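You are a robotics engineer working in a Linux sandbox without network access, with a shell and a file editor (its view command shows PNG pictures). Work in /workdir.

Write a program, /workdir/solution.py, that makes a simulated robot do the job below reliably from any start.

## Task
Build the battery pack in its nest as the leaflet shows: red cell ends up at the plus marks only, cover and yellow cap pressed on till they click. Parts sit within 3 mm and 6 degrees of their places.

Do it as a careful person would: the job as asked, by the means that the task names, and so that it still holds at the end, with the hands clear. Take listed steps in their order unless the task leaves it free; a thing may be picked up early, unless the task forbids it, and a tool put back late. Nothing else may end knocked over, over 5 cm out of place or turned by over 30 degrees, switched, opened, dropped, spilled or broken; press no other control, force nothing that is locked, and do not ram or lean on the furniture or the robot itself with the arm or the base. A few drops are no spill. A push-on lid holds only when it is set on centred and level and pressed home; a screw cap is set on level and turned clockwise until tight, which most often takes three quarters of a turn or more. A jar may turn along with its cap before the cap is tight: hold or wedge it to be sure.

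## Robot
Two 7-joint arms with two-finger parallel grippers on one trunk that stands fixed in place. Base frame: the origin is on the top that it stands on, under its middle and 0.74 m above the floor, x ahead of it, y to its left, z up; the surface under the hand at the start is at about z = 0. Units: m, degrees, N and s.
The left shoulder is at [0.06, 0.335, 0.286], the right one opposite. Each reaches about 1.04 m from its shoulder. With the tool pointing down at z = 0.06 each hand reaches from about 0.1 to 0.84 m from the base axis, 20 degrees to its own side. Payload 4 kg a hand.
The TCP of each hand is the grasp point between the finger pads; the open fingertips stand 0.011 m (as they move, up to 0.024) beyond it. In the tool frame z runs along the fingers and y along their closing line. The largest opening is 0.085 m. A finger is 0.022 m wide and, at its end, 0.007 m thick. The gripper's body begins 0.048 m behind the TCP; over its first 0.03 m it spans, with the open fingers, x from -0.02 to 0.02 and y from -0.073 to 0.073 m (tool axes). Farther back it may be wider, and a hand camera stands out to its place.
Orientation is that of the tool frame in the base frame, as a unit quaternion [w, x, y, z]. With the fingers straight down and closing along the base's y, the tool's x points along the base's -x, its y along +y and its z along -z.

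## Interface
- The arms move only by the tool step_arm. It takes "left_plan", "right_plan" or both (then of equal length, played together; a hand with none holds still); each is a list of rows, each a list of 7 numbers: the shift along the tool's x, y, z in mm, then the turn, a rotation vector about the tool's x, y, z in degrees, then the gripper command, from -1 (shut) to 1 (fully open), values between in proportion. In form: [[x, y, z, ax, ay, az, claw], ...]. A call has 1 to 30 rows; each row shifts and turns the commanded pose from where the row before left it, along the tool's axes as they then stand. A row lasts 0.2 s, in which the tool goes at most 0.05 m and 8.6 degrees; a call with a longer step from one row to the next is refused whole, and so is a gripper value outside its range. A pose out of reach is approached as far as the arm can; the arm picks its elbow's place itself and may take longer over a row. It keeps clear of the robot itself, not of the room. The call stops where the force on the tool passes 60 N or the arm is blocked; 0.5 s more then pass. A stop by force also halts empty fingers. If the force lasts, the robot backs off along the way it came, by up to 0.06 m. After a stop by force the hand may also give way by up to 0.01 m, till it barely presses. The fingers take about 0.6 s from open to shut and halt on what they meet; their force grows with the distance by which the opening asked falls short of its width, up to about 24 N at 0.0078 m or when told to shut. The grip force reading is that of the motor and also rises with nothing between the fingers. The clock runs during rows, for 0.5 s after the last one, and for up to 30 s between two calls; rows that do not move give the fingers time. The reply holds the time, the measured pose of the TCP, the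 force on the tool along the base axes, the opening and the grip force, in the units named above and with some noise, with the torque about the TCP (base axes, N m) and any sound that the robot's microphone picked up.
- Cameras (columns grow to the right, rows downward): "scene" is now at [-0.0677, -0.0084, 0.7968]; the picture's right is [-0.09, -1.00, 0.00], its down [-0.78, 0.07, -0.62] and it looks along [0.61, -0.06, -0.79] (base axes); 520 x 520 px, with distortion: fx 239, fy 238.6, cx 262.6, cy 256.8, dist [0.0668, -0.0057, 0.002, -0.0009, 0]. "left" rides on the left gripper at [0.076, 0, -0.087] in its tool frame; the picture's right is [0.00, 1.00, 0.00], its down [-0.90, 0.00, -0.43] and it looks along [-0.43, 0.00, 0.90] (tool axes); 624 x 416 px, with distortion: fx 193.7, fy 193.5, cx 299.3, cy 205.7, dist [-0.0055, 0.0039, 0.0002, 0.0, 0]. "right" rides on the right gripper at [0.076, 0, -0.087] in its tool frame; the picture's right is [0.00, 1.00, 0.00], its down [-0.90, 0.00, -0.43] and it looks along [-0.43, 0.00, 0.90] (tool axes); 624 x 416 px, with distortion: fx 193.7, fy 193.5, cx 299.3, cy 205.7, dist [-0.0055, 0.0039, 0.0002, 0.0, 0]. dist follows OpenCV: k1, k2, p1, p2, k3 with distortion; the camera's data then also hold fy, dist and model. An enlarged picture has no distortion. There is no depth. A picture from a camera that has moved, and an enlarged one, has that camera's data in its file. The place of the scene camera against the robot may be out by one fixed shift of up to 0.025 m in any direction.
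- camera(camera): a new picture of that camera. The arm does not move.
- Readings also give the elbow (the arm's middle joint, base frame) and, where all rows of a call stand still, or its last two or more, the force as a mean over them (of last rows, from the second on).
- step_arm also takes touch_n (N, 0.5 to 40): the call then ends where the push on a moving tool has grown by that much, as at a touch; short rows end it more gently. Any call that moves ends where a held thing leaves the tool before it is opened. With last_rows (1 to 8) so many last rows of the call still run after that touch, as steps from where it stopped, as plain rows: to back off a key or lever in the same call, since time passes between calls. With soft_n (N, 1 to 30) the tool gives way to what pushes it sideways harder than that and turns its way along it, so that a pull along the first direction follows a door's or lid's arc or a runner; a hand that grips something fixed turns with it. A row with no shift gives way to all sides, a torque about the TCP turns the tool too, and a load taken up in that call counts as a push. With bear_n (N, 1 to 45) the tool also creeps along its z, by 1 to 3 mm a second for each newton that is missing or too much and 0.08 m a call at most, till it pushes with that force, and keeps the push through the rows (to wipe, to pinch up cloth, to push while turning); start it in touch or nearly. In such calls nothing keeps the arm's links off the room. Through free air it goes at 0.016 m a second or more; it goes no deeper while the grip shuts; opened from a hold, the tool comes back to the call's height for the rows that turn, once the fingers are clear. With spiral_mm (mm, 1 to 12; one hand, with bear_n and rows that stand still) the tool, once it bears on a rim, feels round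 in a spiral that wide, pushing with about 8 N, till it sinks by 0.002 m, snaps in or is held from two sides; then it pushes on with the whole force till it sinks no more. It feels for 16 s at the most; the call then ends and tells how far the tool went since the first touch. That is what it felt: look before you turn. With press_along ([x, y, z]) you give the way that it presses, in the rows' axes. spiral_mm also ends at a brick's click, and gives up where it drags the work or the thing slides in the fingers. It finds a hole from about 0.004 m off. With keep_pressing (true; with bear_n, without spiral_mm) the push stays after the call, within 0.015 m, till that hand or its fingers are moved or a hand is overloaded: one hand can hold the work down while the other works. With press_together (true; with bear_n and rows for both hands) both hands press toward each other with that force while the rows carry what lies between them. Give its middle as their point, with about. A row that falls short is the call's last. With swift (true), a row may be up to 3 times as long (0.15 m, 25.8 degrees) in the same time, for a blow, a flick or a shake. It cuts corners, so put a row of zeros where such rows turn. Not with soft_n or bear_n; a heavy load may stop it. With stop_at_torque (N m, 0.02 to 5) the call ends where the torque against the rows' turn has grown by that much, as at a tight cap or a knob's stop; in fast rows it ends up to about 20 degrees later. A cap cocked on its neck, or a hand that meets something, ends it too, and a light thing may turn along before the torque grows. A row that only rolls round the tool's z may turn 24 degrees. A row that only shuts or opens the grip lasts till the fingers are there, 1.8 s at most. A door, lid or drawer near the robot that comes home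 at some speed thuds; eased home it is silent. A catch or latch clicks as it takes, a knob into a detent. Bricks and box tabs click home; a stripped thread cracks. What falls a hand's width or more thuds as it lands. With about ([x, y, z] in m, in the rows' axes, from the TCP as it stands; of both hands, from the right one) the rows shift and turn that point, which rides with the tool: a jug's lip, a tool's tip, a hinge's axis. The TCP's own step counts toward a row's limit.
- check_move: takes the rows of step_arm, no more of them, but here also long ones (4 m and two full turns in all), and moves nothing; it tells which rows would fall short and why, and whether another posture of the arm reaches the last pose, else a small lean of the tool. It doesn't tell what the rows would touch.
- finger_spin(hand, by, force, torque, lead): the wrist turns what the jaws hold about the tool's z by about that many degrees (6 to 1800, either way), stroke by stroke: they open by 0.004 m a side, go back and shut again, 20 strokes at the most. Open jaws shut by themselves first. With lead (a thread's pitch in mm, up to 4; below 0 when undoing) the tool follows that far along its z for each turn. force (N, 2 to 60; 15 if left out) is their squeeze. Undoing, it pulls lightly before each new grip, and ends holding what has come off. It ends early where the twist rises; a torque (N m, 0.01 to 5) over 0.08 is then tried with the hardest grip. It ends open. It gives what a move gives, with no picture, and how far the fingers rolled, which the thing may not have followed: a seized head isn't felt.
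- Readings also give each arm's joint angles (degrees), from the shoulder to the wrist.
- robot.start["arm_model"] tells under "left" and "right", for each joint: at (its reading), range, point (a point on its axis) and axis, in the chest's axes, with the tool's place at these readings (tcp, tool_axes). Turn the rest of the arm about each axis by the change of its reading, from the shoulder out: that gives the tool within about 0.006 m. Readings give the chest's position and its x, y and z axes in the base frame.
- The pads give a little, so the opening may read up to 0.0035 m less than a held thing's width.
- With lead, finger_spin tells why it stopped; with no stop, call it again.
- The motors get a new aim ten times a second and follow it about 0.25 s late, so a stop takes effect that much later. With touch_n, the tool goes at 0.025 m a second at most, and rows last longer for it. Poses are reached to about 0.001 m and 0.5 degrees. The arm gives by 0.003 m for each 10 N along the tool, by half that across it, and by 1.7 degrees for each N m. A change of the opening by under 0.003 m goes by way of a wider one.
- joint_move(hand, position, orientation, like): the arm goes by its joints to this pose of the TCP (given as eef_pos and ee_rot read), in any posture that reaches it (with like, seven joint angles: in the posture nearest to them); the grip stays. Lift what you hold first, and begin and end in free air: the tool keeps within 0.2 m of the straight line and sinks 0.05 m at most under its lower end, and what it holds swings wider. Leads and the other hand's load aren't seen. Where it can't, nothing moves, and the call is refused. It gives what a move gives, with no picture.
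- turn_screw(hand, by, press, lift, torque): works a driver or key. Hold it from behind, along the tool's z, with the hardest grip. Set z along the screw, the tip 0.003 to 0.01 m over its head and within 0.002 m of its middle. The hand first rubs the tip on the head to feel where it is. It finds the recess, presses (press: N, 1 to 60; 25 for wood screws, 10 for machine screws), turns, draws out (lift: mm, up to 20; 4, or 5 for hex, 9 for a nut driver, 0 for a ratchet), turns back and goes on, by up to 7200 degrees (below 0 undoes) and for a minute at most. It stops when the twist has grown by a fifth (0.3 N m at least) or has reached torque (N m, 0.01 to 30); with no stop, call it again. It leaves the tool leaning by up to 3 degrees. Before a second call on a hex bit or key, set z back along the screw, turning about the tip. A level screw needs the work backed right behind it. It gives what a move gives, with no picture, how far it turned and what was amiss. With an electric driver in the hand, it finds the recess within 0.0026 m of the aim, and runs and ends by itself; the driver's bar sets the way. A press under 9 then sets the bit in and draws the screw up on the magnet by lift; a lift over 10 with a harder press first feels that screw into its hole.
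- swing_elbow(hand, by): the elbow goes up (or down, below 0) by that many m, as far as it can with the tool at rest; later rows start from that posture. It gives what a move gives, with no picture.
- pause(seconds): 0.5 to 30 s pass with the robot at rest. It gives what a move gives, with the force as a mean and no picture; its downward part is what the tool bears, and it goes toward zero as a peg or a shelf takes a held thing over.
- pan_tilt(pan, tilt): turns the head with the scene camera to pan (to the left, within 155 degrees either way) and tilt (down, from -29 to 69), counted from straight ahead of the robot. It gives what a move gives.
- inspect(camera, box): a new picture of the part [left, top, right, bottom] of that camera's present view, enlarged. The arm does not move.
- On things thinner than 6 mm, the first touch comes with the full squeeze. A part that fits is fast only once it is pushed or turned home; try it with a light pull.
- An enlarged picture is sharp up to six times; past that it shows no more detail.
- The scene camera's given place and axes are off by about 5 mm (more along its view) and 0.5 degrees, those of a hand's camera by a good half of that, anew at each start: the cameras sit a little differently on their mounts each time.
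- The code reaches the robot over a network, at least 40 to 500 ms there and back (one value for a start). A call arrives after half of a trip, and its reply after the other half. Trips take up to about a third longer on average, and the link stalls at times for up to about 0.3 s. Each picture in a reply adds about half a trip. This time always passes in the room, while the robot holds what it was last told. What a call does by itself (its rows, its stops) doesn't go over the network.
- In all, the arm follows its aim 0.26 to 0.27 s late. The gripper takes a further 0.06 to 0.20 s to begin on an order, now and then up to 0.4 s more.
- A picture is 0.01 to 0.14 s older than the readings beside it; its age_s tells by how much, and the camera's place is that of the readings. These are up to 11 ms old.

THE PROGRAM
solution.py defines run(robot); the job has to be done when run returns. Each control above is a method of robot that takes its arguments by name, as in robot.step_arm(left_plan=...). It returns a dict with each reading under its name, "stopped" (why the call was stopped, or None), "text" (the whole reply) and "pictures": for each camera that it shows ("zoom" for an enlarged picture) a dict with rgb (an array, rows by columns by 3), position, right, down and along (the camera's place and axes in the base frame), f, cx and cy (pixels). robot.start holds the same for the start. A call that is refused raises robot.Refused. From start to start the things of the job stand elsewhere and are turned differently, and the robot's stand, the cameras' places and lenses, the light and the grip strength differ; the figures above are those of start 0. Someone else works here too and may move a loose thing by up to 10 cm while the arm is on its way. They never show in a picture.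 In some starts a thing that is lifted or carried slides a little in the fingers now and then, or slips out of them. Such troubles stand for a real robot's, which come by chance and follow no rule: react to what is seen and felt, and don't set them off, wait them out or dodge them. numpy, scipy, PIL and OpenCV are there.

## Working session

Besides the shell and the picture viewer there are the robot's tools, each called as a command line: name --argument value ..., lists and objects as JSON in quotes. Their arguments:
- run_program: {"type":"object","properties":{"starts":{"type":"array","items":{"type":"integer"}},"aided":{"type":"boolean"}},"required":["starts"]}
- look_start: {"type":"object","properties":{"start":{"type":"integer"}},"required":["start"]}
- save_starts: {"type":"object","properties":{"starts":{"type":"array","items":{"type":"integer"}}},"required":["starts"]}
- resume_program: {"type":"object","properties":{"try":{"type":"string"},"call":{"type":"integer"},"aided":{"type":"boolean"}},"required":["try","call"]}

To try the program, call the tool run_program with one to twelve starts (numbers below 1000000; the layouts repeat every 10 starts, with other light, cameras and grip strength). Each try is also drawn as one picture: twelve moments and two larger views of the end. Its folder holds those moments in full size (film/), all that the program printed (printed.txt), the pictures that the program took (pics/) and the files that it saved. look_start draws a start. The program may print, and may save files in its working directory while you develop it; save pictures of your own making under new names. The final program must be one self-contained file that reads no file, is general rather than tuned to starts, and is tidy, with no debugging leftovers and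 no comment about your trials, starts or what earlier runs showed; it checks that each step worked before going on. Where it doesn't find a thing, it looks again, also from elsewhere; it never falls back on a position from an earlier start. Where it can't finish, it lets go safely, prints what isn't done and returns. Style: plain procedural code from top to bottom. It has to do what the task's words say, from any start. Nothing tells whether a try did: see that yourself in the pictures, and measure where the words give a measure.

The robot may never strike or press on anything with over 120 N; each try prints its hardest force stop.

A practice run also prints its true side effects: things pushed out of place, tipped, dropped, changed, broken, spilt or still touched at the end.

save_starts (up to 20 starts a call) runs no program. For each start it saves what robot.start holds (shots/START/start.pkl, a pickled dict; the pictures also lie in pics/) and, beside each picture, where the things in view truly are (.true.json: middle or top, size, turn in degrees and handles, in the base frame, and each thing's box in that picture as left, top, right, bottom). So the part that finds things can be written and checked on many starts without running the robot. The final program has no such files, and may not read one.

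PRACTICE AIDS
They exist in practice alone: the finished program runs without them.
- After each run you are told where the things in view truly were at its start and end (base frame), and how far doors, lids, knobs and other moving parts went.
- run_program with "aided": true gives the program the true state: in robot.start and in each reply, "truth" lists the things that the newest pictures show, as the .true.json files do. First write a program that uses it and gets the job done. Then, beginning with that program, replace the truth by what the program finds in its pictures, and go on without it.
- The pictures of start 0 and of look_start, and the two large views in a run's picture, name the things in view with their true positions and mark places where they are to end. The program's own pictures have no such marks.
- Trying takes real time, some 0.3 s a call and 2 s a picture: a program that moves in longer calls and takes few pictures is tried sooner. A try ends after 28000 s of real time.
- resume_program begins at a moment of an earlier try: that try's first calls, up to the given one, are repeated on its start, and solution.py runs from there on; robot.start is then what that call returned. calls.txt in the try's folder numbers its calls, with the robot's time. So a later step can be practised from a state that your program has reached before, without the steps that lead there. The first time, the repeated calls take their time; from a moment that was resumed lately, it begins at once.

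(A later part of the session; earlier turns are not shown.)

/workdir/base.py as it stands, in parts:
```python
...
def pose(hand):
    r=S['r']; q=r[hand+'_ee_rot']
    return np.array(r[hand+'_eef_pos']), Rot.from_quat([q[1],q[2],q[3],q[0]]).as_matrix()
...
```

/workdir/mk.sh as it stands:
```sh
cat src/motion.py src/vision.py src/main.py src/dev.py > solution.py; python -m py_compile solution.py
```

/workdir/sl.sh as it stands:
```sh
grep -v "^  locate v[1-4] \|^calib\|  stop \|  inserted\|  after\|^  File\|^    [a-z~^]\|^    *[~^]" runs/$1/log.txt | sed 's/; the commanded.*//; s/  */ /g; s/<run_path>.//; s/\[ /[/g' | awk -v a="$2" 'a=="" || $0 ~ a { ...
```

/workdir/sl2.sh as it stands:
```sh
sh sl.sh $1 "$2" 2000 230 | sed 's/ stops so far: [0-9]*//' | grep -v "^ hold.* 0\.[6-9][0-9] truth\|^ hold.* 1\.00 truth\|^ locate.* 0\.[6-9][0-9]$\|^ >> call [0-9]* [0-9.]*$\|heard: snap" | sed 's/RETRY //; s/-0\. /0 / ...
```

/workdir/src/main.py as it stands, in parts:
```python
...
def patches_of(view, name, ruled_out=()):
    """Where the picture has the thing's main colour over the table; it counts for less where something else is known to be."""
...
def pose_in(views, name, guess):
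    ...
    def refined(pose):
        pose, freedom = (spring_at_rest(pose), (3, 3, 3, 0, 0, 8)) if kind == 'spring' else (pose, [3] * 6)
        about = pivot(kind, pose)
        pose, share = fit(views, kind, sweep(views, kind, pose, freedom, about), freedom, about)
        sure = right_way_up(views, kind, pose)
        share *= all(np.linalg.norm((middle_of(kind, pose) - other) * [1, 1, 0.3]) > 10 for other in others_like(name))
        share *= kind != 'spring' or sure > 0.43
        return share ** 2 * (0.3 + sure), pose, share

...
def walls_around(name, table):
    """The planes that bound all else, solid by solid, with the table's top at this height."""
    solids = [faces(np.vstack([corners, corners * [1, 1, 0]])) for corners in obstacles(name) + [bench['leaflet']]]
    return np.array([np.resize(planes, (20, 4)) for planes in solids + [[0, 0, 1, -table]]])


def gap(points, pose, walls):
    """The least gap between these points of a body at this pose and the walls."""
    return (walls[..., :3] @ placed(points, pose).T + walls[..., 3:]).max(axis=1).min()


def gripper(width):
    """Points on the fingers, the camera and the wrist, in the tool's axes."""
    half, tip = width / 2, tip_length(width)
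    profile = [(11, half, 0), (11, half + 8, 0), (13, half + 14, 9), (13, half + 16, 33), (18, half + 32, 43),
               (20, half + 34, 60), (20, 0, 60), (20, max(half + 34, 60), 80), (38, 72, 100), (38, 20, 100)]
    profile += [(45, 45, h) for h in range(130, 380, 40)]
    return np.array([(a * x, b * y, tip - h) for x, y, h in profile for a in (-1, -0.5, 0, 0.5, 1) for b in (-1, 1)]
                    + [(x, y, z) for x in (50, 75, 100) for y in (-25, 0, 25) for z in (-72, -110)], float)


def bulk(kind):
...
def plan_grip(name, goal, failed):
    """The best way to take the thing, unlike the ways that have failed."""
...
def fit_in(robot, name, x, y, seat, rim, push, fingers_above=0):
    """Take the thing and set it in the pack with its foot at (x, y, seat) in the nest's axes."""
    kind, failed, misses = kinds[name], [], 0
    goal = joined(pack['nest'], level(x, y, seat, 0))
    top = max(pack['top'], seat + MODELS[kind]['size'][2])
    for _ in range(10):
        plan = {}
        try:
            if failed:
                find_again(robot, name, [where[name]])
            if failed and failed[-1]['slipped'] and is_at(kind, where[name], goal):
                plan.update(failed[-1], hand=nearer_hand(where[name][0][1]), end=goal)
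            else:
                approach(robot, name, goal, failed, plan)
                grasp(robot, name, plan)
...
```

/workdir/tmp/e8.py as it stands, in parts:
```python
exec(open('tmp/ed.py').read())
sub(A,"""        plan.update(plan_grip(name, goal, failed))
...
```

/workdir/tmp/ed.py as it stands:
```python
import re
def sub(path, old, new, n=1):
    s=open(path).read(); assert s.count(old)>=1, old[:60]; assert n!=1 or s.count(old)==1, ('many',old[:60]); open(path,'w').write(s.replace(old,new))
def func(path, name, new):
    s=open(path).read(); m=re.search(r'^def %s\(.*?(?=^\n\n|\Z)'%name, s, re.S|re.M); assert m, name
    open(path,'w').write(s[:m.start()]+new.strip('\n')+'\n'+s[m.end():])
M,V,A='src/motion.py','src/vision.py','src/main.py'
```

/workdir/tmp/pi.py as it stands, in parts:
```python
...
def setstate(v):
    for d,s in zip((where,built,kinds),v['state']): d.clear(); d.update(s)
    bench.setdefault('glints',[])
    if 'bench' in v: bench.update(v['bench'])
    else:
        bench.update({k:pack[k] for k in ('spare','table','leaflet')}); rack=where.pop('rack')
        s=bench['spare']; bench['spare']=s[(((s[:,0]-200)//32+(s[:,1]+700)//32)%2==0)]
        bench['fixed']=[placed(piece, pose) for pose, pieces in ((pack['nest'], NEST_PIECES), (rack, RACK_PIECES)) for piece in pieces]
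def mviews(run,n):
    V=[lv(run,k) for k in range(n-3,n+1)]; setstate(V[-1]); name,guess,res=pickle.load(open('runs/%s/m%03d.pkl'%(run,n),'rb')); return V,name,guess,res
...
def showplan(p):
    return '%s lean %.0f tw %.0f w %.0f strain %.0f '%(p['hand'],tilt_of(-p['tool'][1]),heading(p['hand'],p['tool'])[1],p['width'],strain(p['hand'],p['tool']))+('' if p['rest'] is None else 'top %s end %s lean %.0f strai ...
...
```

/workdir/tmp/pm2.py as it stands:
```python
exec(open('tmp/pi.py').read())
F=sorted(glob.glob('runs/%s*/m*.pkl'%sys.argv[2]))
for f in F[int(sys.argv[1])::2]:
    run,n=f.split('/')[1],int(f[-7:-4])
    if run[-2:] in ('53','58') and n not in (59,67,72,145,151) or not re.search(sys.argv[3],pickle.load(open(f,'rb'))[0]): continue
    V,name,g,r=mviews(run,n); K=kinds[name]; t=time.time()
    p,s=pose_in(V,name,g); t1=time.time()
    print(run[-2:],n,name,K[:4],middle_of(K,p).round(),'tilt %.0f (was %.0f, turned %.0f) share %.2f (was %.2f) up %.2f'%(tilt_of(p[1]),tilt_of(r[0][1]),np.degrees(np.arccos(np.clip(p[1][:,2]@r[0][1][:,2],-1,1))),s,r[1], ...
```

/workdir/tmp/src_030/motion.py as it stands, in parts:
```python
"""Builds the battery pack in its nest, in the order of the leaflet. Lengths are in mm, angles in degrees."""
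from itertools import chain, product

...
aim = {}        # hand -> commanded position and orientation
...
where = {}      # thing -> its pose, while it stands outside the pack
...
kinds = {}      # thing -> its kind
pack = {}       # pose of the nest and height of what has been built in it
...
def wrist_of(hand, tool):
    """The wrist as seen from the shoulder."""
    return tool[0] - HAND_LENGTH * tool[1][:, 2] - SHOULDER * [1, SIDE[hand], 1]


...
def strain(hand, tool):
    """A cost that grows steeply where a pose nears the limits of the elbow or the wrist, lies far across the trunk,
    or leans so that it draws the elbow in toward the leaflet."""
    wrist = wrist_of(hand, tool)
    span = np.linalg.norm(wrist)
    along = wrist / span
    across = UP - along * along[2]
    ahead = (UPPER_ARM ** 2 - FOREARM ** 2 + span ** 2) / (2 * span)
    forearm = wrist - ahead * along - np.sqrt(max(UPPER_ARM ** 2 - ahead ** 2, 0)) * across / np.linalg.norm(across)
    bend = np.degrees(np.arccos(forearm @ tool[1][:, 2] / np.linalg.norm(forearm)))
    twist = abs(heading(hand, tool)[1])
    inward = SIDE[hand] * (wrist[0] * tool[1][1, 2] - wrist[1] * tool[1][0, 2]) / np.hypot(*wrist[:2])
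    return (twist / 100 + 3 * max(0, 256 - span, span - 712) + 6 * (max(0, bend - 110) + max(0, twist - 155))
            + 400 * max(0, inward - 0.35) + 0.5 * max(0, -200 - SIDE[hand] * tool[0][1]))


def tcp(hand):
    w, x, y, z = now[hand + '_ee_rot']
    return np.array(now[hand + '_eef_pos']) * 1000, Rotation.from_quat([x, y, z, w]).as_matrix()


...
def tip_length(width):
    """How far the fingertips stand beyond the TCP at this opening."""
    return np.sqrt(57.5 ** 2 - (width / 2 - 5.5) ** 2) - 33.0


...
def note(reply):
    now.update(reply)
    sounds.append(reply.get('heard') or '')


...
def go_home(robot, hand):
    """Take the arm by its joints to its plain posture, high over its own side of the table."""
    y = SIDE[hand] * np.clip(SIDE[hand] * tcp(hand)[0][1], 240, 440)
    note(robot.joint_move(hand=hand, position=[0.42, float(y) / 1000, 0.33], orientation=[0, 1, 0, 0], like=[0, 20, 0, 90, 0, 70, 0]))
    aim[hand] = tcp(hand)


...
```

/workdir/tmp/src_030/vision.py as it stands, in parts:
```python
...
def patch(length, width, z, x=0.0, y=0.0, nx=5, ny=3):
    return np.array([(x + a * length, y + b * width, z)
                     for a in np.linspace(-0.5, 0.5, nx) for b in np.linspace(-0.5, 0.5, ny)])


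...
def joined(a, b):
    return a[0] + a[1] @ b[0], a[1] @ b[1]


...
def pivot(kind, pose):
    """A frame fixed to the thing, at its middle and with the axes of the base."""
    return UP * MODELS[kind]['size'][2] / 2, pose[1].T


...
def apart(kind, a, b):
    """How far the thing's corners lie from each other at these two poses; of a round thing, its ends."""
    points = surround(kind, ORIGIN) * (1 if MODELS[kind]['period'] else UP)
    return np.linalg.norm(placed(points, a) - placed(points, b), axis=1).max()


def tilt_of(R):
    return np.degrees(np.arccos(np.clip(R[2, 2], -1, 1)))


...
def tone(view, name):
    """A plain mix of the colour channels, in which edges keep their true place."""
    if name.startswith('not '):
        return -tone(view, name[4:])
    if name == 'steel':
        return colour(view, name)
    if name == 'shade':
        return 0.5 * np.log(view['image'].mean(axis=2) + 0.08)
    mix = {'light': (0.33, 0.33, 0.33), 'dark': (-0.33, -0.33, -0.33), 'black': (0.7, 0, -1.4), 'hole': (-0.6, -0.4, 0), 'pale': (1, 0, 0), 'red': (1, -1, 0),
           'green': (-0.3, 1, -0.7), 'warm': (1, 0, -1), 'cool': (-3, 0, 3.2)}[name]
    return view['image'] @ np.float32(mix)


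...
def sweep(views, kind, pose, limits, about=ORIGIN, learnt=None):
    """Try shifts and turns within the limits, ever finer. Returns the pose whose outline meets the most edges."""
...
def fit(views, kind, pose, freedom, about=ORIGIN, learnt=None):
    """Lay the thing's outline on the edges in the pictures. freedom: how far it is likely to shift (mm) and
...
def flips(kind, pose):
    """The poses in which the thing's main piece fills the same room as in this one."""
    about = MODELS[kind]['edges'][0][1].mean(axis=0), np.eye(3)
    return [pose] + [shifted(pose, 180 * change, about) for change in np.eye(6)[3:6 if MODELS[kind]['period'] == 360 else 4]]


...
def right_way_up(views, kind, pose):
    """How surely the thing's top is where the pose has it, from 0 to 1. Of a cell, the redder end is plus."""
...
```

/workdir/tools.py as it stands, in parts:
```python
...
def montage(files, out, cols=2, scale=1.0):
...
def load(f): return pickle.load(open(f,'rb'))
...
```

View /workdir/tmp/m.png

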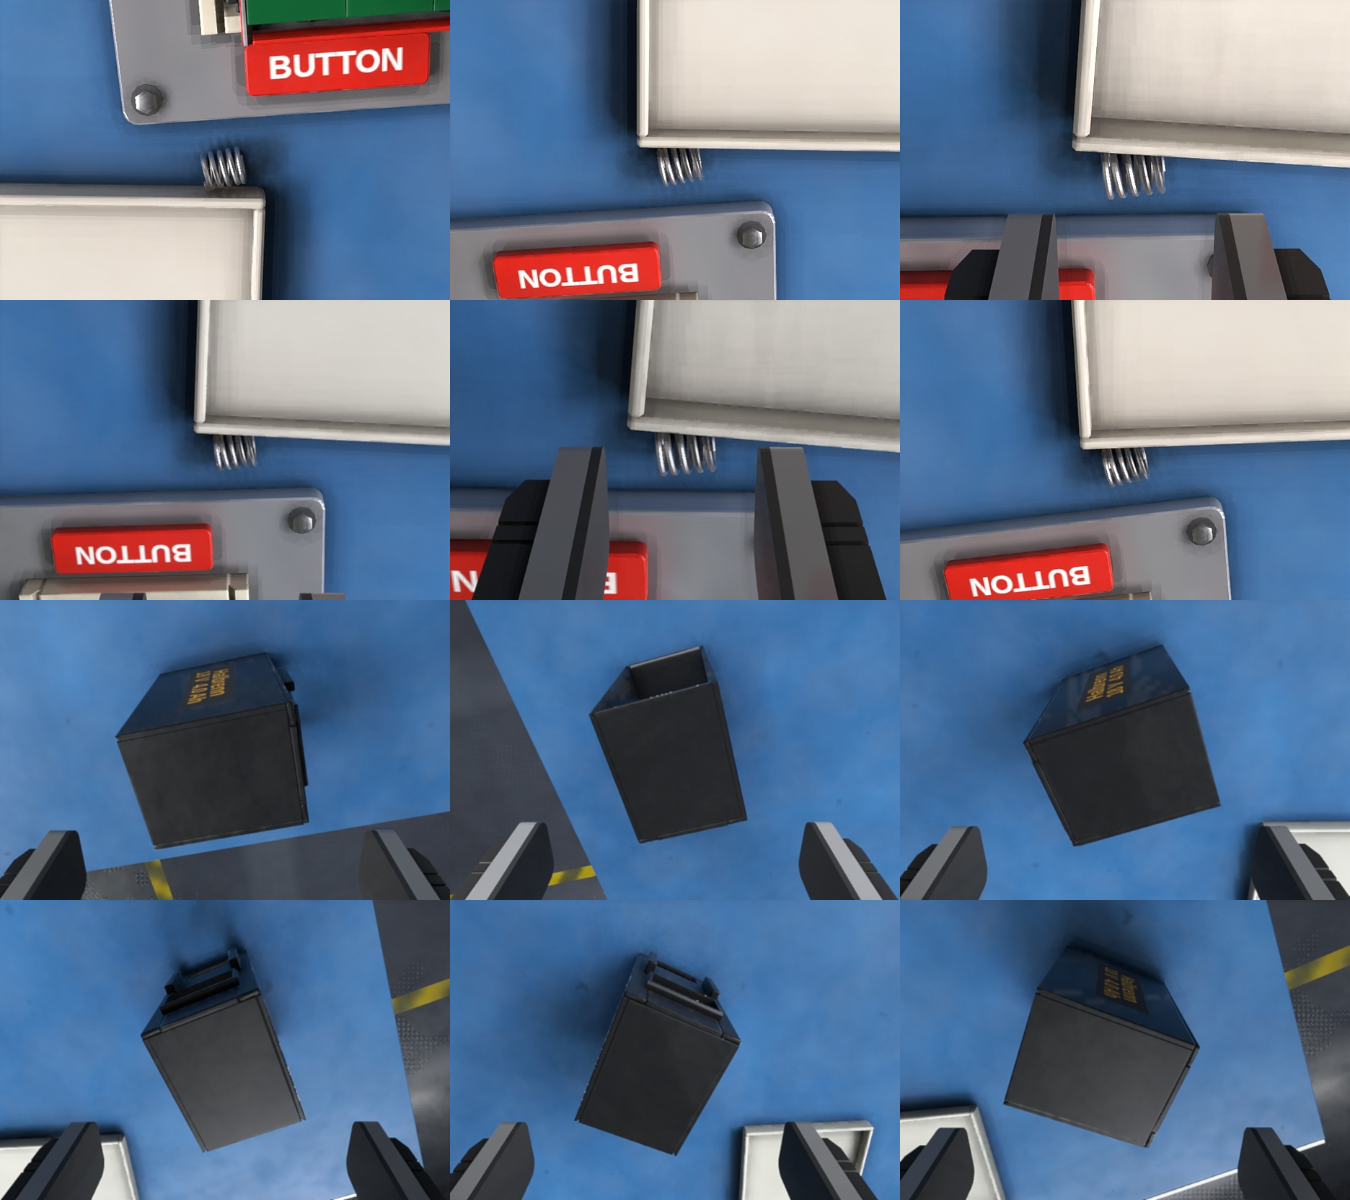

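```bash
cd /workdir && cat > tmp/t.py <<'E'
exec(open('tmp/pi.py').read())
for f in sorted(glob.glob('runs/0[23]*/m*.pkl')):
    run,n=f.split('/')[1],int(f[-7:-4])
    try: name,g,r=pickle.load(open(f,'rb'))
    except Exception: continue
    if name!='cover' or r[1]<.5: continue
    V,name,g,r=mviews(run,n); out=[]
    for p in flips('cover',r[0]):
        ab=pivot('cover',p); q,s=fit(V,'cover',sweep(V,'cover',p,[3]*6,ab),[3]*6,ab); u=right_way_up(V,'cover',q)
        out.append('%s%.2f/%.2f=%.2f'%('*' if apart('cover',q,where['cover'])<14 else '',s,u,s*s*(.3+u)))
    print(run,n,'tilt %.0f'%tilt_of(r[0][1]),'end' if abs(r[0][1][2,0])>.8 else '',*out)
E
timeout 550 python tmp/t.py
```

```text
020_start48 33 tilt 0  0.78/0.66=0.58 0.90/0.15=0.36 0.90/0.15=0.36 0.65/0.06=0.15
020_start48 45 tilt 105  0.83/0.15=0.31 0.65/0.14=0.19 0.66/0.07=0.16 0.83/0.15=0.31
029_start1 120 tilt 85  0.55/0.39=0.21 0.67/0.03=0.15 0.66/0.03=0.14 0.51/0.04=0.09
029_start1 128 tilt 90 end 0.72/0.02=0.17 0.58/0.02=0.11 *0.68/0.01=0.14 0.71/0.02=0.16
029_start1 136 tilt 90 end 0.76/0.02=0.18 0.73/0.02=0.17 *0.70/0.02=0.16 0.71/0.03=0.17
029_start1 144 tilt 0  *0.84/0.81=0.78 0.79/0.15=0.28 0.79/0.15=0.28 0.68/0.03=0.15
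030_start2 167 tilt 99  0.63/0.15=0.18 0.53/0.17=0.13 0.54/0.17=0.13 0.63/0.15=0.18
030_start2 175 tilt 90 end 0.75/0.03=0.18 0.72/0.05=0.18 *0.62/0.01=0.12 0.75/0.02=0.18
030_start2 182 tilt 90 end 0.72/0.08=0.20 *0.65/0.01=0.13 0.64/0.01=0.13 0.64/0.02=0.13
030_start2 189 tilt 0  *0.80/0.93=0.79 0.83/0.15=0.31 0.83/0.15=0.31 0.65/0.03=0.14
030_start2 195 tilt 90  0.72/0.23=0.28 0.72/0.04=0.17 0.72/0.04=0.17 0.70/0.02=0.15
030_start2 203 tilt 90 end 0.75/0.02=0.18 0.71/0.01=0.16 *0.74/0.02=0.17 0.73/0.02=0.17
030_start2 210 tilt 180  0.83/0.15=0.31 0.64/0.02=0.13 *0.65/0.01=0.13 0.83/0.15=0.31
030_start2 217 tilt 90 end *0.71/0.06=0.18 0.74/0.02=0.18 0.74/0.02=0.18 0.64/0.02=0.13
030_start2 223 tilt 90 end 0.83/0.04=0.24 0.74/0.01=0.17 0.73/0.01=0.16 0.78/0.04=0.21
030_start3 143 tilt 90  0.72/0.04=0.17 0.68/0.02=0.15 0.70/0.03=0.16 0.72/0.03=0.17
030_start3 150 tilt 90 end 0.79/0.02=0.20 0.74/0.02=0.17 *0.73/0.02=0.17 0.73/0.02=0.17
030_start3 157 tilt 0  *0.77/0.84=0.68 0.75/0.15=0.26 0.75/0.15=0.26 0.64/0.03=0.14
030_start6 131 tilt 178  0.70/0.15=0.22 0.55/0.01=0.09 0.55/0.01=0.09 0.70/0.15=0.22
030_start6 138 tilt 90 end 0.73/0.03=0.18 0.62/0.02=0.12 *0.72/0.01=0.17 0.71/0.02=0.16
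030_start6 145 tilt 180  0.85/0.15=0.32 *0.71/0.01=0.16 0.72/0.00=0.16 0.85/0.15=0.32
030_start6 152 tilt 90 end 0.72/0.01=0.16 0.69/0.02=0.15 0.70/0.03=0.16 *0.60/0.02=0.12
030_start6 158 tilt 0  0.82/0.94=0.83 0.87/0.15=0.34 0.87/0.15=0.34 0.69/0.01=0.15
030_start8 166 tilt 145  0.83/0.15=0.31 0.59/0.04=0.12 0.60/0.06=0.13 0.83/0.15=0.31
030_start8 173 tilt 90 end 0.77/0.01=0.19 0.73/0.02=0.17 0.74/0.03=0.18 *0.72/0.01=0.16
030_start8 180 tilt 0  *0.77/0.99=0.77 0.80/0.15=0.29 0.80/0.15=0.29 0.65/0.03=0.14
```

```bash
cd /workdir && grep -n "leant" -B6 -A6 runs/030_start6/log.txt | cut -c1-230 | grep -v "stops so far: [0-9]*$" | tail -22; sed -n '541,549p' runs/030_start6/calls.txt | cut -c1-260; grep -c "leant" runs/0[23]*/log.txt | grep -v ":0"
```

```text
199-  hold v148 [ 0.1 -0.1  0.1] [0.1 0.2 0. ] 0.58  truth-est [ -28.3 -527.1  -63.5] tilt 0
200-    stop 524 [443.  598.7 110. ] [0.3, -0.3, 1.6] w 0.0561
201-  RETRY set_down [436.4 592.4  56.6][-45.  90.   0.] got [ 0.1 -0.5  1. ]
202-  RETRY go_home left [ 20.   9.  56. 124.  -5.  17.  -7.]
203-  RETRY measure v152 cover [436.4 592.4  56.6][-45.  90.   0.] -> [436.7 592.2  56.9][167.  -89.9  58.1] tilt 90 share 0.72 truth pack cell [ -27.2 -526.8  -13.8] tilt 0 yaw 90.0
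204-  picked left psi 225 grip [52.8  0.  69.4] held [-26.9   0.   83. ] w 55.8 f 38.5 lean 35 rest 0
205:    >> call 544 1339.1 the left upper arm leant on something, up to 47 N stopped in row 22 (left hand): the arm was blocked (upper arm on something outside); the commanded pose is now the measured one
206-    stop 544 [377.8 619.8 131.4] [0.0, -0.1, -1.0] w 0.0558
207-  RETRY <run_path>.Trouble: stopped in row 22 (left hand): the arm was blocked (upper arm on something outside); the commanded pose is now the measured one call 544
208:    >> call 547 1345.9 the left upper arm leant on something, up to 70 N stopped in row 11 (left hand): the arm was blocked (upper arm on something outside); the commanded pose is now the measured one
209-    stop 547 [363.3 624.4 152.2] [0.2, -0.7, -0.6] w 0.0558
210-  RETRY set_down [420. 620.   0.][  0.   0. 180.] got [-5.8  6.3 81.3]
211:    >> call 548 1347.6 the left upper arm leant on something, up to 28 N
212-  RETRY go_home left [-132.   42.  -80.  128.  -21.   16.   87.]
213-  RETRY measure v158 cover [420. 620.   0.][  0.   0. 180.] -> [401.9 624.3   0. ][  0.    0.  179.6] tilt 0 share 0.82 truth pack cell [  10.1 -531.3    4. ] tilt 0 yaw 99.0
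214-  locate v159 cover [401.9 624.3   0. ][  0.    0.  179.6] 0.76
215-  picked left psi 180 grip [ 0.   0.  61.9] held [ 0.4  0.  62.2] w 55.9 f 38.7 lean 0 
216-  hold v161 [-0.   0.2 -0. ] [-0.2 -0.  -0.1] 0.78  truth-est [ -0.7   0.3 -83.7] tilt 0
217-    >> call 572 1428.4 heard: snap
541 1322.8 s step_arm
542 1323.2 s inspect
543 1325.4 s step_arm
544 1328.4 s step_arm
545 1330.2 s step_arm
546 1330.6 s inspect
547 1332.7 s step_arm
548 1339.1 s step_arm
549 1341.1 s step_arm
runs/020_start43/log.txt:1
runs/020_start46/log.txt:1
runs/026_start0/log.txt:2
runs/030_start6/log.txt:3
```

```bash
cd /workdir && sh sl2.sh 030_start0 "^cell 8" 17 | cut -c1-150 | sed 's/truth.*//'; sh sl2.sh 030_start9 "^cell 5" 20 | cut -c1-150| sed 's/truth.*//'; sh sl2.sh 030_start1 "^board" 22 | cut -c1-150| sed 's/truth.*//'
```

```text
cell 8 call 278 t 650.6
 locate v79 minus cell [508 -299.8 6 ][0 0 0] 1.00
 picked right psi 180 grip [0 0 76.4] held [0.4 0 76.7] w 18.5 f 24.2 lean 0 
 INJECT drop cell 8 f 0.88 row 9 14
 Trouble: the held thing left the tool call 285
 measure v83 cell 8 [412.7 -29 32.9][0 -0.2 89.9] -> [315.2 -61.5 9.6][0 -81 165.6] tilt 81 share 0.93 
 go_home right [0 47 -80 85 46 86 91]
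 measure v87 cell 8 [315.2 -61.5 9.6][0 -81 165.6] -> [315.5 -61.5 9.3][0 -81.1 165.5] tilt 81 share 0.93 
 Trouble: the fingers met something beside the cell 8 call 312
 measure v93 cell 8 [316.4 -61.2 9.3][-13.8 -80.8 177.3] -> [315.6 -61.6 9.1][0 -81.2 165.4] tilt 81 share 0.91 
 Trouble: the fingers met something beside the cell 8 call 327
 measure v99 cell 8 [315.8 -61.8 9.1][0.6 -81.2 164.9] -> [315.5 -61.7 9.1][0 -81.2 165.5] tilt 81 share 0.92 
 Trouble: the fingers met something beside the cell 8 call 346
 measure v105 cell 8 [315.8 -61.8 9.1][0.1 -81.2 165.4] -> [315.6 -61.7 9.3][0 -81.1 165.5] tilt 81 share 0.92 
 go_home right [-8 47 -93 100 47 85 82]
 picked right psi 166 grip [17.4 0 32.5] held [-32 0 18.5] w 18.2 f 23.7 lean 9 rest 90
 hold v107 [0 -0.2 -1.1] [0 0.3 0.2] 1.00 SLID 
cell 5 call 217 t 494.6
 picked right psi 180 grip [0 0 74.4] held [-0.5 0 73.7] w 18.3 f 37.6 lean 0 
 INJECT drop cell 5 f 0.93 row 16 21
 Trouble: the held thing left the tool call 224
 measure v72 cell 5 [411.7 -106.7 32.9][0.2 0 89.9] -> [419.2 11.8 8.2][0 -89.1 89.1] tilt 89 share 0.88 
 measure v76 cell 5 [419.2 11.8 8.2][0 -89.1 89.1] -> [419.1 11.9 8.8][-180 -89.9 -91 ] tilt 90 share 0.92 
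 Trouble: the fingers met something beside the cell 5 call 251
 go_home left [67 68 37 32 -2 118 -131]
 measure v82 cell 5 [419.1 11.8 8.8][140.1 -89.9 -51 ] -> [419.2 11.8 9.2][-180 -89.9 -91 ] tilt 90 share 0.95 
 go_home right [1 51 -85 84 51 90 88]
 Trouble: the fingers met something beside the cell 5 call 270
 go_home right [-38 39 -73 115 -6 30 71]
 measure v88 cell 5 [419.1 12.2 9.2][-159.4 -89.9 -111.6] -> [419.1 11.7 9.1][0 -90 89] tilt 90 share 0.95 
 Trouble: the fingers met something beside the cell 5 call 288
 go_home left [68 68 38 32 -3 117 -131]
 measure v94 cell 5 [419.1 11.7 9.1][85.1 -89.9 4 ] -> [419.1 11.8 9.4][0 -90 89] tilt 90 share 0.93 
 go_home right [1 51 -86 84 51 90 88]
 Trouble: the fingers met something beside the cell 5 call 307
 go_home right [-38 40 -74 114 -5 32 69]
 measure v100 cell 5 [419.1 12.1 9.4][80.7 -89.9 8.4] -> [419.1 11.9 9.1][0 -90 89] tilt 90 share 0.96 
board call 471 t 1062.4
 picked left psi 65 grip [-26 0 30.5] held [-25.5 0 29.7] w 31.9 f 36.7 lean 0 
 INJECT drop board f 0.75 row 7 13
 Trouble: the held thing left the tool call 479
 measure v141 board [423.7 -22.3 94.2][0 -0.2 86.3] -> [436.8 2.5 54 ][-163.1 77.7 -74.3] tilt 102 share 0.29 
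 hunt v149 board [452.4 55.9 67.1][-125.4 68.5 -129.9] 0.29
 measure v153 board [452.4 55.9 67.1][-125.4 68.5 -129.9] -> [436.2 9.3 8.9][-178.9 9 91 ] tilt 171 share 0.60 
 measure v157 board [436.2 9.3 8.9][-178.9 9 91 ] -> [437 9.3 6.9][-179.2 7.2 90.2] tilt 173 share 0.38 
 hunt v149 board [434.6 54.9 61.9][118.3 72.5 -70.4] 0.24
 measure v161 board [434.6 54.9 61.9][118.3 72.5 -70.4] -> [439 18.8 31.2][173 -36.2 -85.3] tilt 143 share 0.33 
 hunt v149 board [434.8 -5.7 52.9][-13.6 69.8 -104.7] 0.14
 hunt v167 board [450.3 -58.1 57.2][125.4 -59.6 60.1] 0.19
 measure v171 board [450.3 -58.1 57.2][125.4 -59.6 60.1] -> [407.4 6.5 62.5][76.9 -0.1 -180 ] tilt 77 share 0.38 
 hunt v167 board [429.5 2.3 56.6][-110.9 -71.3 13.7] 0.11
 go_home right [-4 52 -85 82 52 91 89]
 measure v175 board [429.5 2.3 56.6][-110.9 -71.3 13.7] -> [433 -6.2 39.5][-164.9 -78.9 74.1] tilt 101 share 0.35 
 hunt v167 board [429.3 -90 30.2][73.5 3.3 178.7] 0.05
 measure v179 board [423.7 -22.3 94.2][0 -0.2 86.3] -> [436.2 2.7 53.8][-173.7 78.7 -84.3] tilt 101 share 0.26 
 hunt v187 board [431.7 10.2 7.9][178.9 2.4 85.8] 0.32
 measure v191 board [431.7 10.2 7.9][178.9 2.4 85.8] -> [435.2 30 43 ][0.1 55.8 90.2] tilt 56 share 0.93 
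 picked left psi 90 grip [-27.2 0 18.1] held [-27.5 0 18.6] w 48.3 f 36.9 lean 55 rest 34
 set_down [457.8 444 29.2][0 -34.2 180 ] got [-0.2 -0.1 0.4]
```

```bash
cd /workdir && cat > tmp/t.py <<'E'
exec(open('tmp/pi.py').read())
ims=[]
for run,ns in (('030_start0',(84,88,89,94,95,106)),('030_start9',(73,77,78,83,84,102)),('030_start1',(139,150,189))):
    for n in ns:
        v=lv(run,n); ims.append(cv2.resize(v['rgb'],(360,240))); print(n,v['hand'],v['tool'][0],'lean %.0f'%tilt_of(-v['tool'][1]),v['tool'][1][:,2],'%.0f'%v['w'])
montage(ims,'tmp/m.png',3,1)
E
timeout 300 python tmp/t.py; for r in 030_start0 030_start9; do grep -B1 "RETRY.*met something beside the cell" runs/$r/log.txt | cut -c1-120 | grep -v "^--\|RETRY"; done
```

```text
84 right [346.7 -69.3 141. ] lean 0 [-0.01 -0.   -1.  ] 85
88 right [368.9 -75.4 118.4] lean 26 [-0.43  0.11 -0.9 ] 28
89 right [368.8 -75.2  76.5] lean 26 [-0.43  0.11 -0.9 ] 28
94 right [368.8 -75.3 118.5] lean 27 [-0.43  0.11 -0.89] 27
95 right [369.8 -75.   75.5] lean 27 [-0.43  0.11 -0.89] 27
106 right [342.6 -68.7  76.4] lean 9 [ 0.14 -0.04 -0.99] 28
73 right [419.2 -20.6 142.7] lean 0 [ 0.  0. -1.] 85
77 left [417.  -49.5 116.9] lean 45 [ 0.01  0.71 -0.71] 27
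78 left [418.9 -50.4  65. ] lean 45 [ 0.01  0.71 -0.71] 27
83 right [420.  -48.9 116.7] lean 45 [ 0.01  0.71 -0.7 ] 28
84 right [416.5 -48.9  64.1] lean 45 [ 0.01  0.71 -0.7 ] 28
102 left [420.3  -1.1  64.4] lean 0 [ 0.01 -0.   -1.  ] 24
139 right [422.5 -21.2 176.6] lean 0 [-0.   -0.01 -1.  ] 85
150 left [461.2  55.3 183.2] lean 0 [-0. -0. -1.] 85
189 left [432.    9.2 161. ] lean 0 [ 0. -0. -1.] 85
    stop 312 [368.5 -77.4  45.6] [0.0, -0.7, 1.2] w 0.0275
    stop 327 [369.5 -75.1  46.7] [-0.8, 0.3, -0.5] w 0.0273
    stop 346 [369.3 -75.   47.4] [1.2, -0.1, -0.2] w 0.0283
    stop 251 [419.4 -49.9  54.1] [-0.4, -0.3, 0.5] w 0.0274
    stop 270 [416.4 -48.3  55. ] [-0.8, -0.3, 1.4] w 0.0281
    stop 288 [420.  -53.8  53.8] [-0.9, 0.0, 0.3] w 0.0274
    stop 307 [417.4 -48.4  54.9] [0.2, -0.2, 0.0] w 0.0278
```

View /workdir/tmp/m.png

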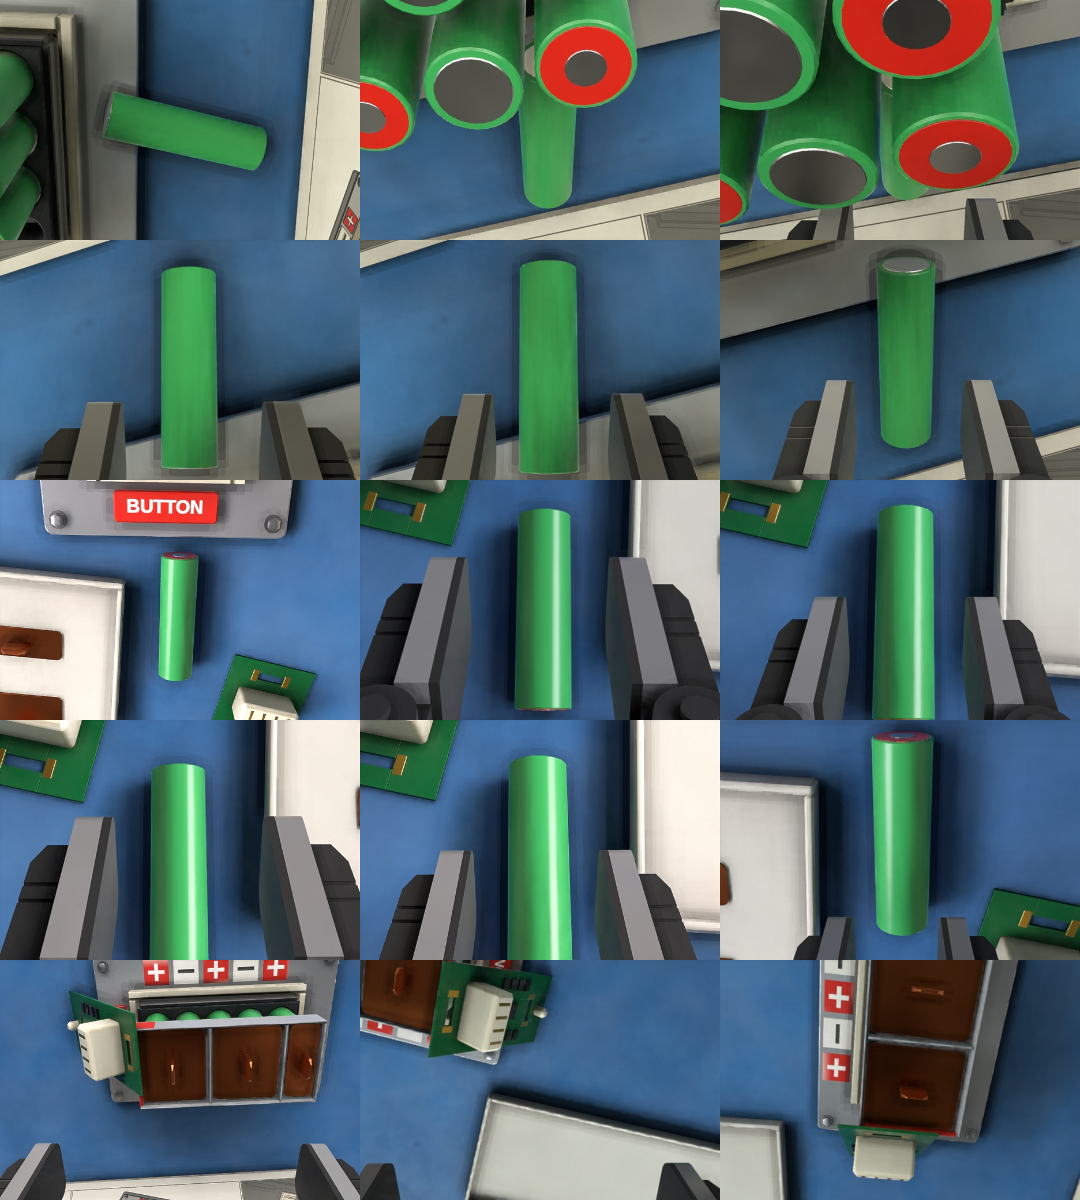

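```bash
cd /workdir && cat > tmp/e.py <<'E'
exec(open('tmp/ed.py').read())
func(A,'gripper','''def gripper(width):
    """Points on the fingers, the palm, the wrist and the camera, in the tool's axes."""
    half, tip = width / 2, tip_length(width)
    fingers = [(11, 0, 0), (11, 8, 0), (13, 14, 9), (13, 16, 21), (13, 16, 33), (18, 32, 43), (18, 16, 47)]
    body = [(20, half + 34, 60), (26, max(half + 34, 60), 75), (32, 66, 88), (38, 72, 100)]
    return np.vstack([patch(2 * x, width + 2 * y, tip - h, ny=2) for x, y, h in fingers]
                     + [patch(2 * x, 2 * y, tip - h, nx=3, ny=9) for x, y, h in body]
                     + [patch(90, 90, tip - h, nx=3, ny=6) for h in np.geomspace(118, 370, 9)]
                     + [patch(50, 50, z, 75, nx=4, ny=4) for z in (-72, -110)])
''')
sub(A,"""        return share ** 2 * (0.3 + sure), pose, share""","""        as_laid_down = tilt_of(where[name][1]) > 45 and pose[1][:, 2] @ where[name][1][:, 2] > 0.95
        return share ** 2 * (0.3 + sure + 0.2 * as_laid_down), pose, share""")
sub(A,"""    for _ in range(10):
        plan = {}""","""    for _ in range(16):
        plan = {}""")
sub(M,"""    or leans so that it draws the elbow in toward the leaflet.\"\"\"""","""    or leans so that it draws the elbow in toward the leaflet or back behind the shoulder.\"\"\"""")
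sub(M,"""+ 400 * max(0, inward - 0.35) +""","""+ 400 * max(0, inward - 0.35) + 2 * max(0, 150 - wrist[0]) +""")
sub(M,"""    note(robot.joint_move(hand=hand, position=[0.42, float(y) / 1000, 0.33], orientation=[0, 1, 0, 0], like=[0, 20, 0, 90, 0, 70, 0]))
    aim[hand] = tcp(hand)""","""    with suppress(robot.Refused):
        note(robot.joint_move(hand=hand, position=[0.42, float(y) / 1000, 0.33], orientation=[0, 1, 0, 0], like=[0, 20, 0, 90, 0, 70, 0]))
        aim[hand] = tcp(hand)""")
sub(M,"from itertools import chain, product","from contextlib import suppress\nfrom itertools import chain, product")
sub(M,'''high over its own side of the table."""''','''high over its own side of the table, if there is a way."""''')
sub(V,""", 'cool': (-3, 0, 3.2)}""","}")
E
python tmp/e.py; grep -n "cool" src/*.py | head -3; sh mk.sh; cat > tmp/t.py <<'E'
exec(open('tmp/pi.py').read())
for run,n in (('030_start0',87),('030_start9',76),('030_start9',182),('030_start6',152),('030_start2',217),('030_start2',210),('030_start7',132)):
    V,name,g,r=mviews(run,n); where[name]=r[0]; K=kinds[name]; t=time.time(); pack['nest']=V[-1]['pack']['nest']
    p=plan_grip(name,None,[]); print(run,n,name,showplan(p),'gap %.1f'%gap(gripper(p['open']),p['tool'],walls_around(name,-1)),'wrist',wrist_of(p['hand'],joined(p['end'],p['grip'])).round(),'%.0fs'%(time.time()-t))
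E
timeout 500 python tmp/t.py; (timeout 280 python tmp/pm2.py 0 030 '^cover' & timeout 280 python tmp/pm2.py 1 030 '^cover'; wait) | cut -c1-110
```

```text
030_start0 87 cell 8 right lean 9 tw -64 w 18 strain 1 top [1 0 0] end [552. -40.   9.] lean 0 strain 1 gap 4.0 wrist [492. 295.  50.] 2s
030_start9 76 cell 5 left lean 35 tw 147 w 18 strain 1 top [0 0 1] end [464. 312.  32.] lean 55 strain 0 gap 2.0 wrist [597. 170. -50.] 0s
030_start9 182 spring right lean 0 tw 50 w 14 strain 0 top [1 0 0] end [ 552. -128.    5.] lean 0 strain 0 gap 0.1 wrist [497. 207.  48.] 3s
030_start6 152 cover left lean 35 tw 7 w 56 strain 11 top [0 0 1] end [464. 620.  39.] lean 55 strain 1 gap 89.9 wrist [187. 502. -39.] 0s
030_start2 217 cover left lean 35 tw 13 w 56 strain 0 top [0 0 1] end [420. 488.  39.] lean 55 strain 1 gap 90.1 wrist [360. 459. -39.] 0s
030_start2 210 cover left lean 35 tw -103 w 56 strain 1 top [-1  0  0] end [420. 488.  57.] lean 55 strain 1 gap 54.2 wrist [156. 357.  -4.] 1s
030_start7 132 cap right lean 33 tw -107 w 45 strain 1 top [1 0 0] end [ 552. -392.   14.] lean 55 strain 1 gap 3.1 wrist [ 300. -249.  -85.] 2s
t2 167 cover cove [369. 174.  32.] tilt 99 (was 99, turned 0) share 0.65 (was 0.65) up 0.15  9s
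t2 155 cover cove [397. -49.  40.] tilt 168 (was 168, turned 0) share 0.27 (was 0.27) up 0.15 truth [15.5 -0.7
t2 182 cover cove [420. 488.  57.] tilt 90 (was 90, turned 180) share 0.65 (was 0.72) up 0.01  8s
t2 175 cover cove [416. 485.  57.] tilt 90 (was 90, turned 180) share 0.72 (was 0.75) up 0.05  8s
t2 195 cover cove [411.  79.  28.] tilt 90 (was 90, turned 0) share 0.72 (was 0.72) up 0.23  7s
t2 189 cover cove [420. 487.  39.] tilt 0 (was 0, turned 0) share 0.80 (was 0.80) up 0.93  11s
t2 210 cover cove [419. 488.  39.] tilt 180 (was 180, turned 0) share 0.83 (was 0.83) up 0.15  11s
t2 203 cover cove [419. 533.  57.] tilt 90 (was 90, turned 180) share 0.74 (was 0.75) up 0.02  8s
t2 223 cover cove [434. 507.  57.] tilt 90 (was 90, turned 0) share 0.83 (was 0.83) up 0.04  9s
t2 217 cover cove [465. 532.  57.] tilt 90 (was 90, turned 0) share 0.72 (was 0.72) up 0.05  9s
t3 143 cover cove [380. 242.  28.] tilt 90 (was 90, turned 0) share 0.72 (was 0.72) up 0.04  9s
t3 131 cover cove [396. -34.  35.] tilt 168 (was 168, turned 0) share 0.30 (was 0.30) up 0.15 truth [17.2  6.3
t3 157 cover cove [464. 444.  39.] tilt 0 (was 0, turned 0) share 0.80 (was 0.80) up 0.83  11s
t3 150 cover cove [468. 447.  57.] tilt 90 (was 90, turned 180) share 0.74 (was 0.79) up 0.02  8s
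t6 123 cover cove [320. 174.  59.] tilt 176 (was 176, turned 0) share 0.36 (was 0.36) up 0.15  8s
t6 131 cover cove [310. 171.  39.] tilt 178 (was 178, turned 0) share 0.70 (was 0.70) up 0.15  11s
t6 138 cover cove [419. 620.  57.] tilt 90 (was 90, turned 180) share 0.73 (was 0.73) up 0.01  9s
t6 145 cover cove [421. 620.  39.] tilt 180 (was 180, turned 0) share 0.85 (was 0.85) up 0.15  9s
t6 152 cover cove [464. 620.  57.] tilt 90 (was 90, turned 0) share 0.72 (was 0.72) up 0.01  9s
t6 158 cover cove [402. 624.  39.] tilt 0 (was 0, turned 0) share 0.82 (was 0.82) up 0.94  12s
t8 118 cover cove [424. -47. 127.] tilt 169 (was 169, turned 0) share 0.30 (was 0.30) up 0.15  10s
t8 126 cover cove [310.  71.  36.] tilt 174 (was 174, turned 0) share 0.25 (was 0.25) up 0.15  9s
t8 134 cover cove [426. -53.  34.] tilt 100 (was 100, turned 0) share 0.48 (was 0.48) up 0.15 truth [10.7  3.4
t8 144 cover cove [ 481. -307.   42.] tilt 96 (was 96, turned 0) share 0.28 (was 0.28) up 0.13  8s
t8 148 cover cove [ 479. -344.   41.] tilt 115 (was 115, turned 0) share 0.39 (was 0.39) up 0.15  8s
t8 154 cover cove [429. -49.  40.] tilt 101 (was 101, turned 0) share 0.39 (was 0.39) up 0.15 truth [ 8.4 -0.9
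t8 166 cover cove [306.  65.  58.] tilt 145 (was 145, turned 0) share 0.83 (was 0.83) up 0.15  10s
t8 173 cover cove [420. 401.  57.] tilt 90 (was 90, turned 0) share 0.77 (was 0.77) up 0.01  9s
t8 180 cover cove [464. 400.  39.] tilt 0 (was 0, turned 0) share 0.82 (was 0.82) up 0.99  12s
```

```bash
cd /workdir && sh sl2.sh 030_start8 "^cover" 22 | cut -c1-150 | sed 's/truth.*//'; cat > tmp/t.py <<'E'
exec(open('tmp/pi.py').read())
run='030_start8'; name='cover'
ims=[]
for n in (119,120,121,127,129,163):
    v=lv(run,n); setstate(v); ims.append(cv2.resize(v['rgb'],(450,300)))
    if n in (119,127,129): ims.append(cv2.resize(np.dstack([(patches_of(v,name)*255).astype(np.uint8)]*3),(450,300)))
montage(ims,'tmp/m.png',3,1)
E
timeout 300 python tmp/t.py
```

```text
cover call 421 t 831.6
 picked left psi 92 grip [-2.3 0 64.1] held [15.1 0 62.4] w 56.0 f 34.1 lean 15 
 INJECT drop cover f 0.98 row 16 20
 Trouble: the held thing left the tool call 429
 measure v118 cover [425.4 -49.4 104.4][0.1 0.1 90 ] -> [423.6 -54.4 165.6][179.1 -10.5 90.2] tilt 169 share 0.30 
 measure v126 cover [298.4 63.4 85.5][-174.7 65.1 -130.1] -> [308.6 66.8 74.8][-177.6 -5.7 46.7] tilt 174 share 0.25 
 hunt v130 cover [385.3 -63.9 40.6][89.4 -9 88.5] 0.22
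 measure v134 cover [385.3 -63.9 40.6][89.4 -9 88.5] -> [387.9 -53.5 40.5][99.6 -0.1 90 ] tilt 100 share 0.48 
 hunt v130 cover [444 -263.7 28.3][3.7 0.4 90.4] 0.18
 go_home right [-6 49 -86 88 49 88 87]
 hunt v140 cover [488.4 -252.6 12.2][10.4 5.4 -89.5] 0.21
 measure v144 cover [488.4 -252.6 12.2][10.4 5.4 -89.5] -> [519.6 -307.1 45.8][-95.5 -0.9 90.2] tilt 96 share 0.28 
 hunt v140 cover [515.4 -387.2 34.2][-90.2 -5.3 87.8] 0.18
 measure v148 cover [515.4 -387.2 34.2][-90.2 -5.3 87.8] -> [444.1 -344.2 57.2][115 -0.3 89.4] tilt 115 share 0.39 
 hunt v140 cover [539.9 111.6 77.6][-24.7 -84.5 137.4] 0.09
 Trouble: the fingers did not close on the cover call 514
 go_home right [-35 34 -55 107 -24 50 88]
 measure v154 cover [381.5 -51.1 40.5][99.6 -0.1 90 ] -> [390.3 -49.1 47.9][101 0.5 90 ] tilt 101 share 0.39 
 hunt v162 cover [317.4 70 88.6][174.4 -16.1 -129.2] 0.28
 measure v166 cover [317.4 70 88.6][174.4 -16.1 -129.2] -> [320.7 81.1 89.6][-180 -35.1 -132.4] tilt 145 share 0.83 
 picked left psi 228 grip [52.8 0 8.6] held [37.4 0 38.1] w 56.0 f 33.4 lean 20 rest 90
 hold v169 [0.1 0.1 -0.2] [-0.2 0.3 0.1] 0.58 
```

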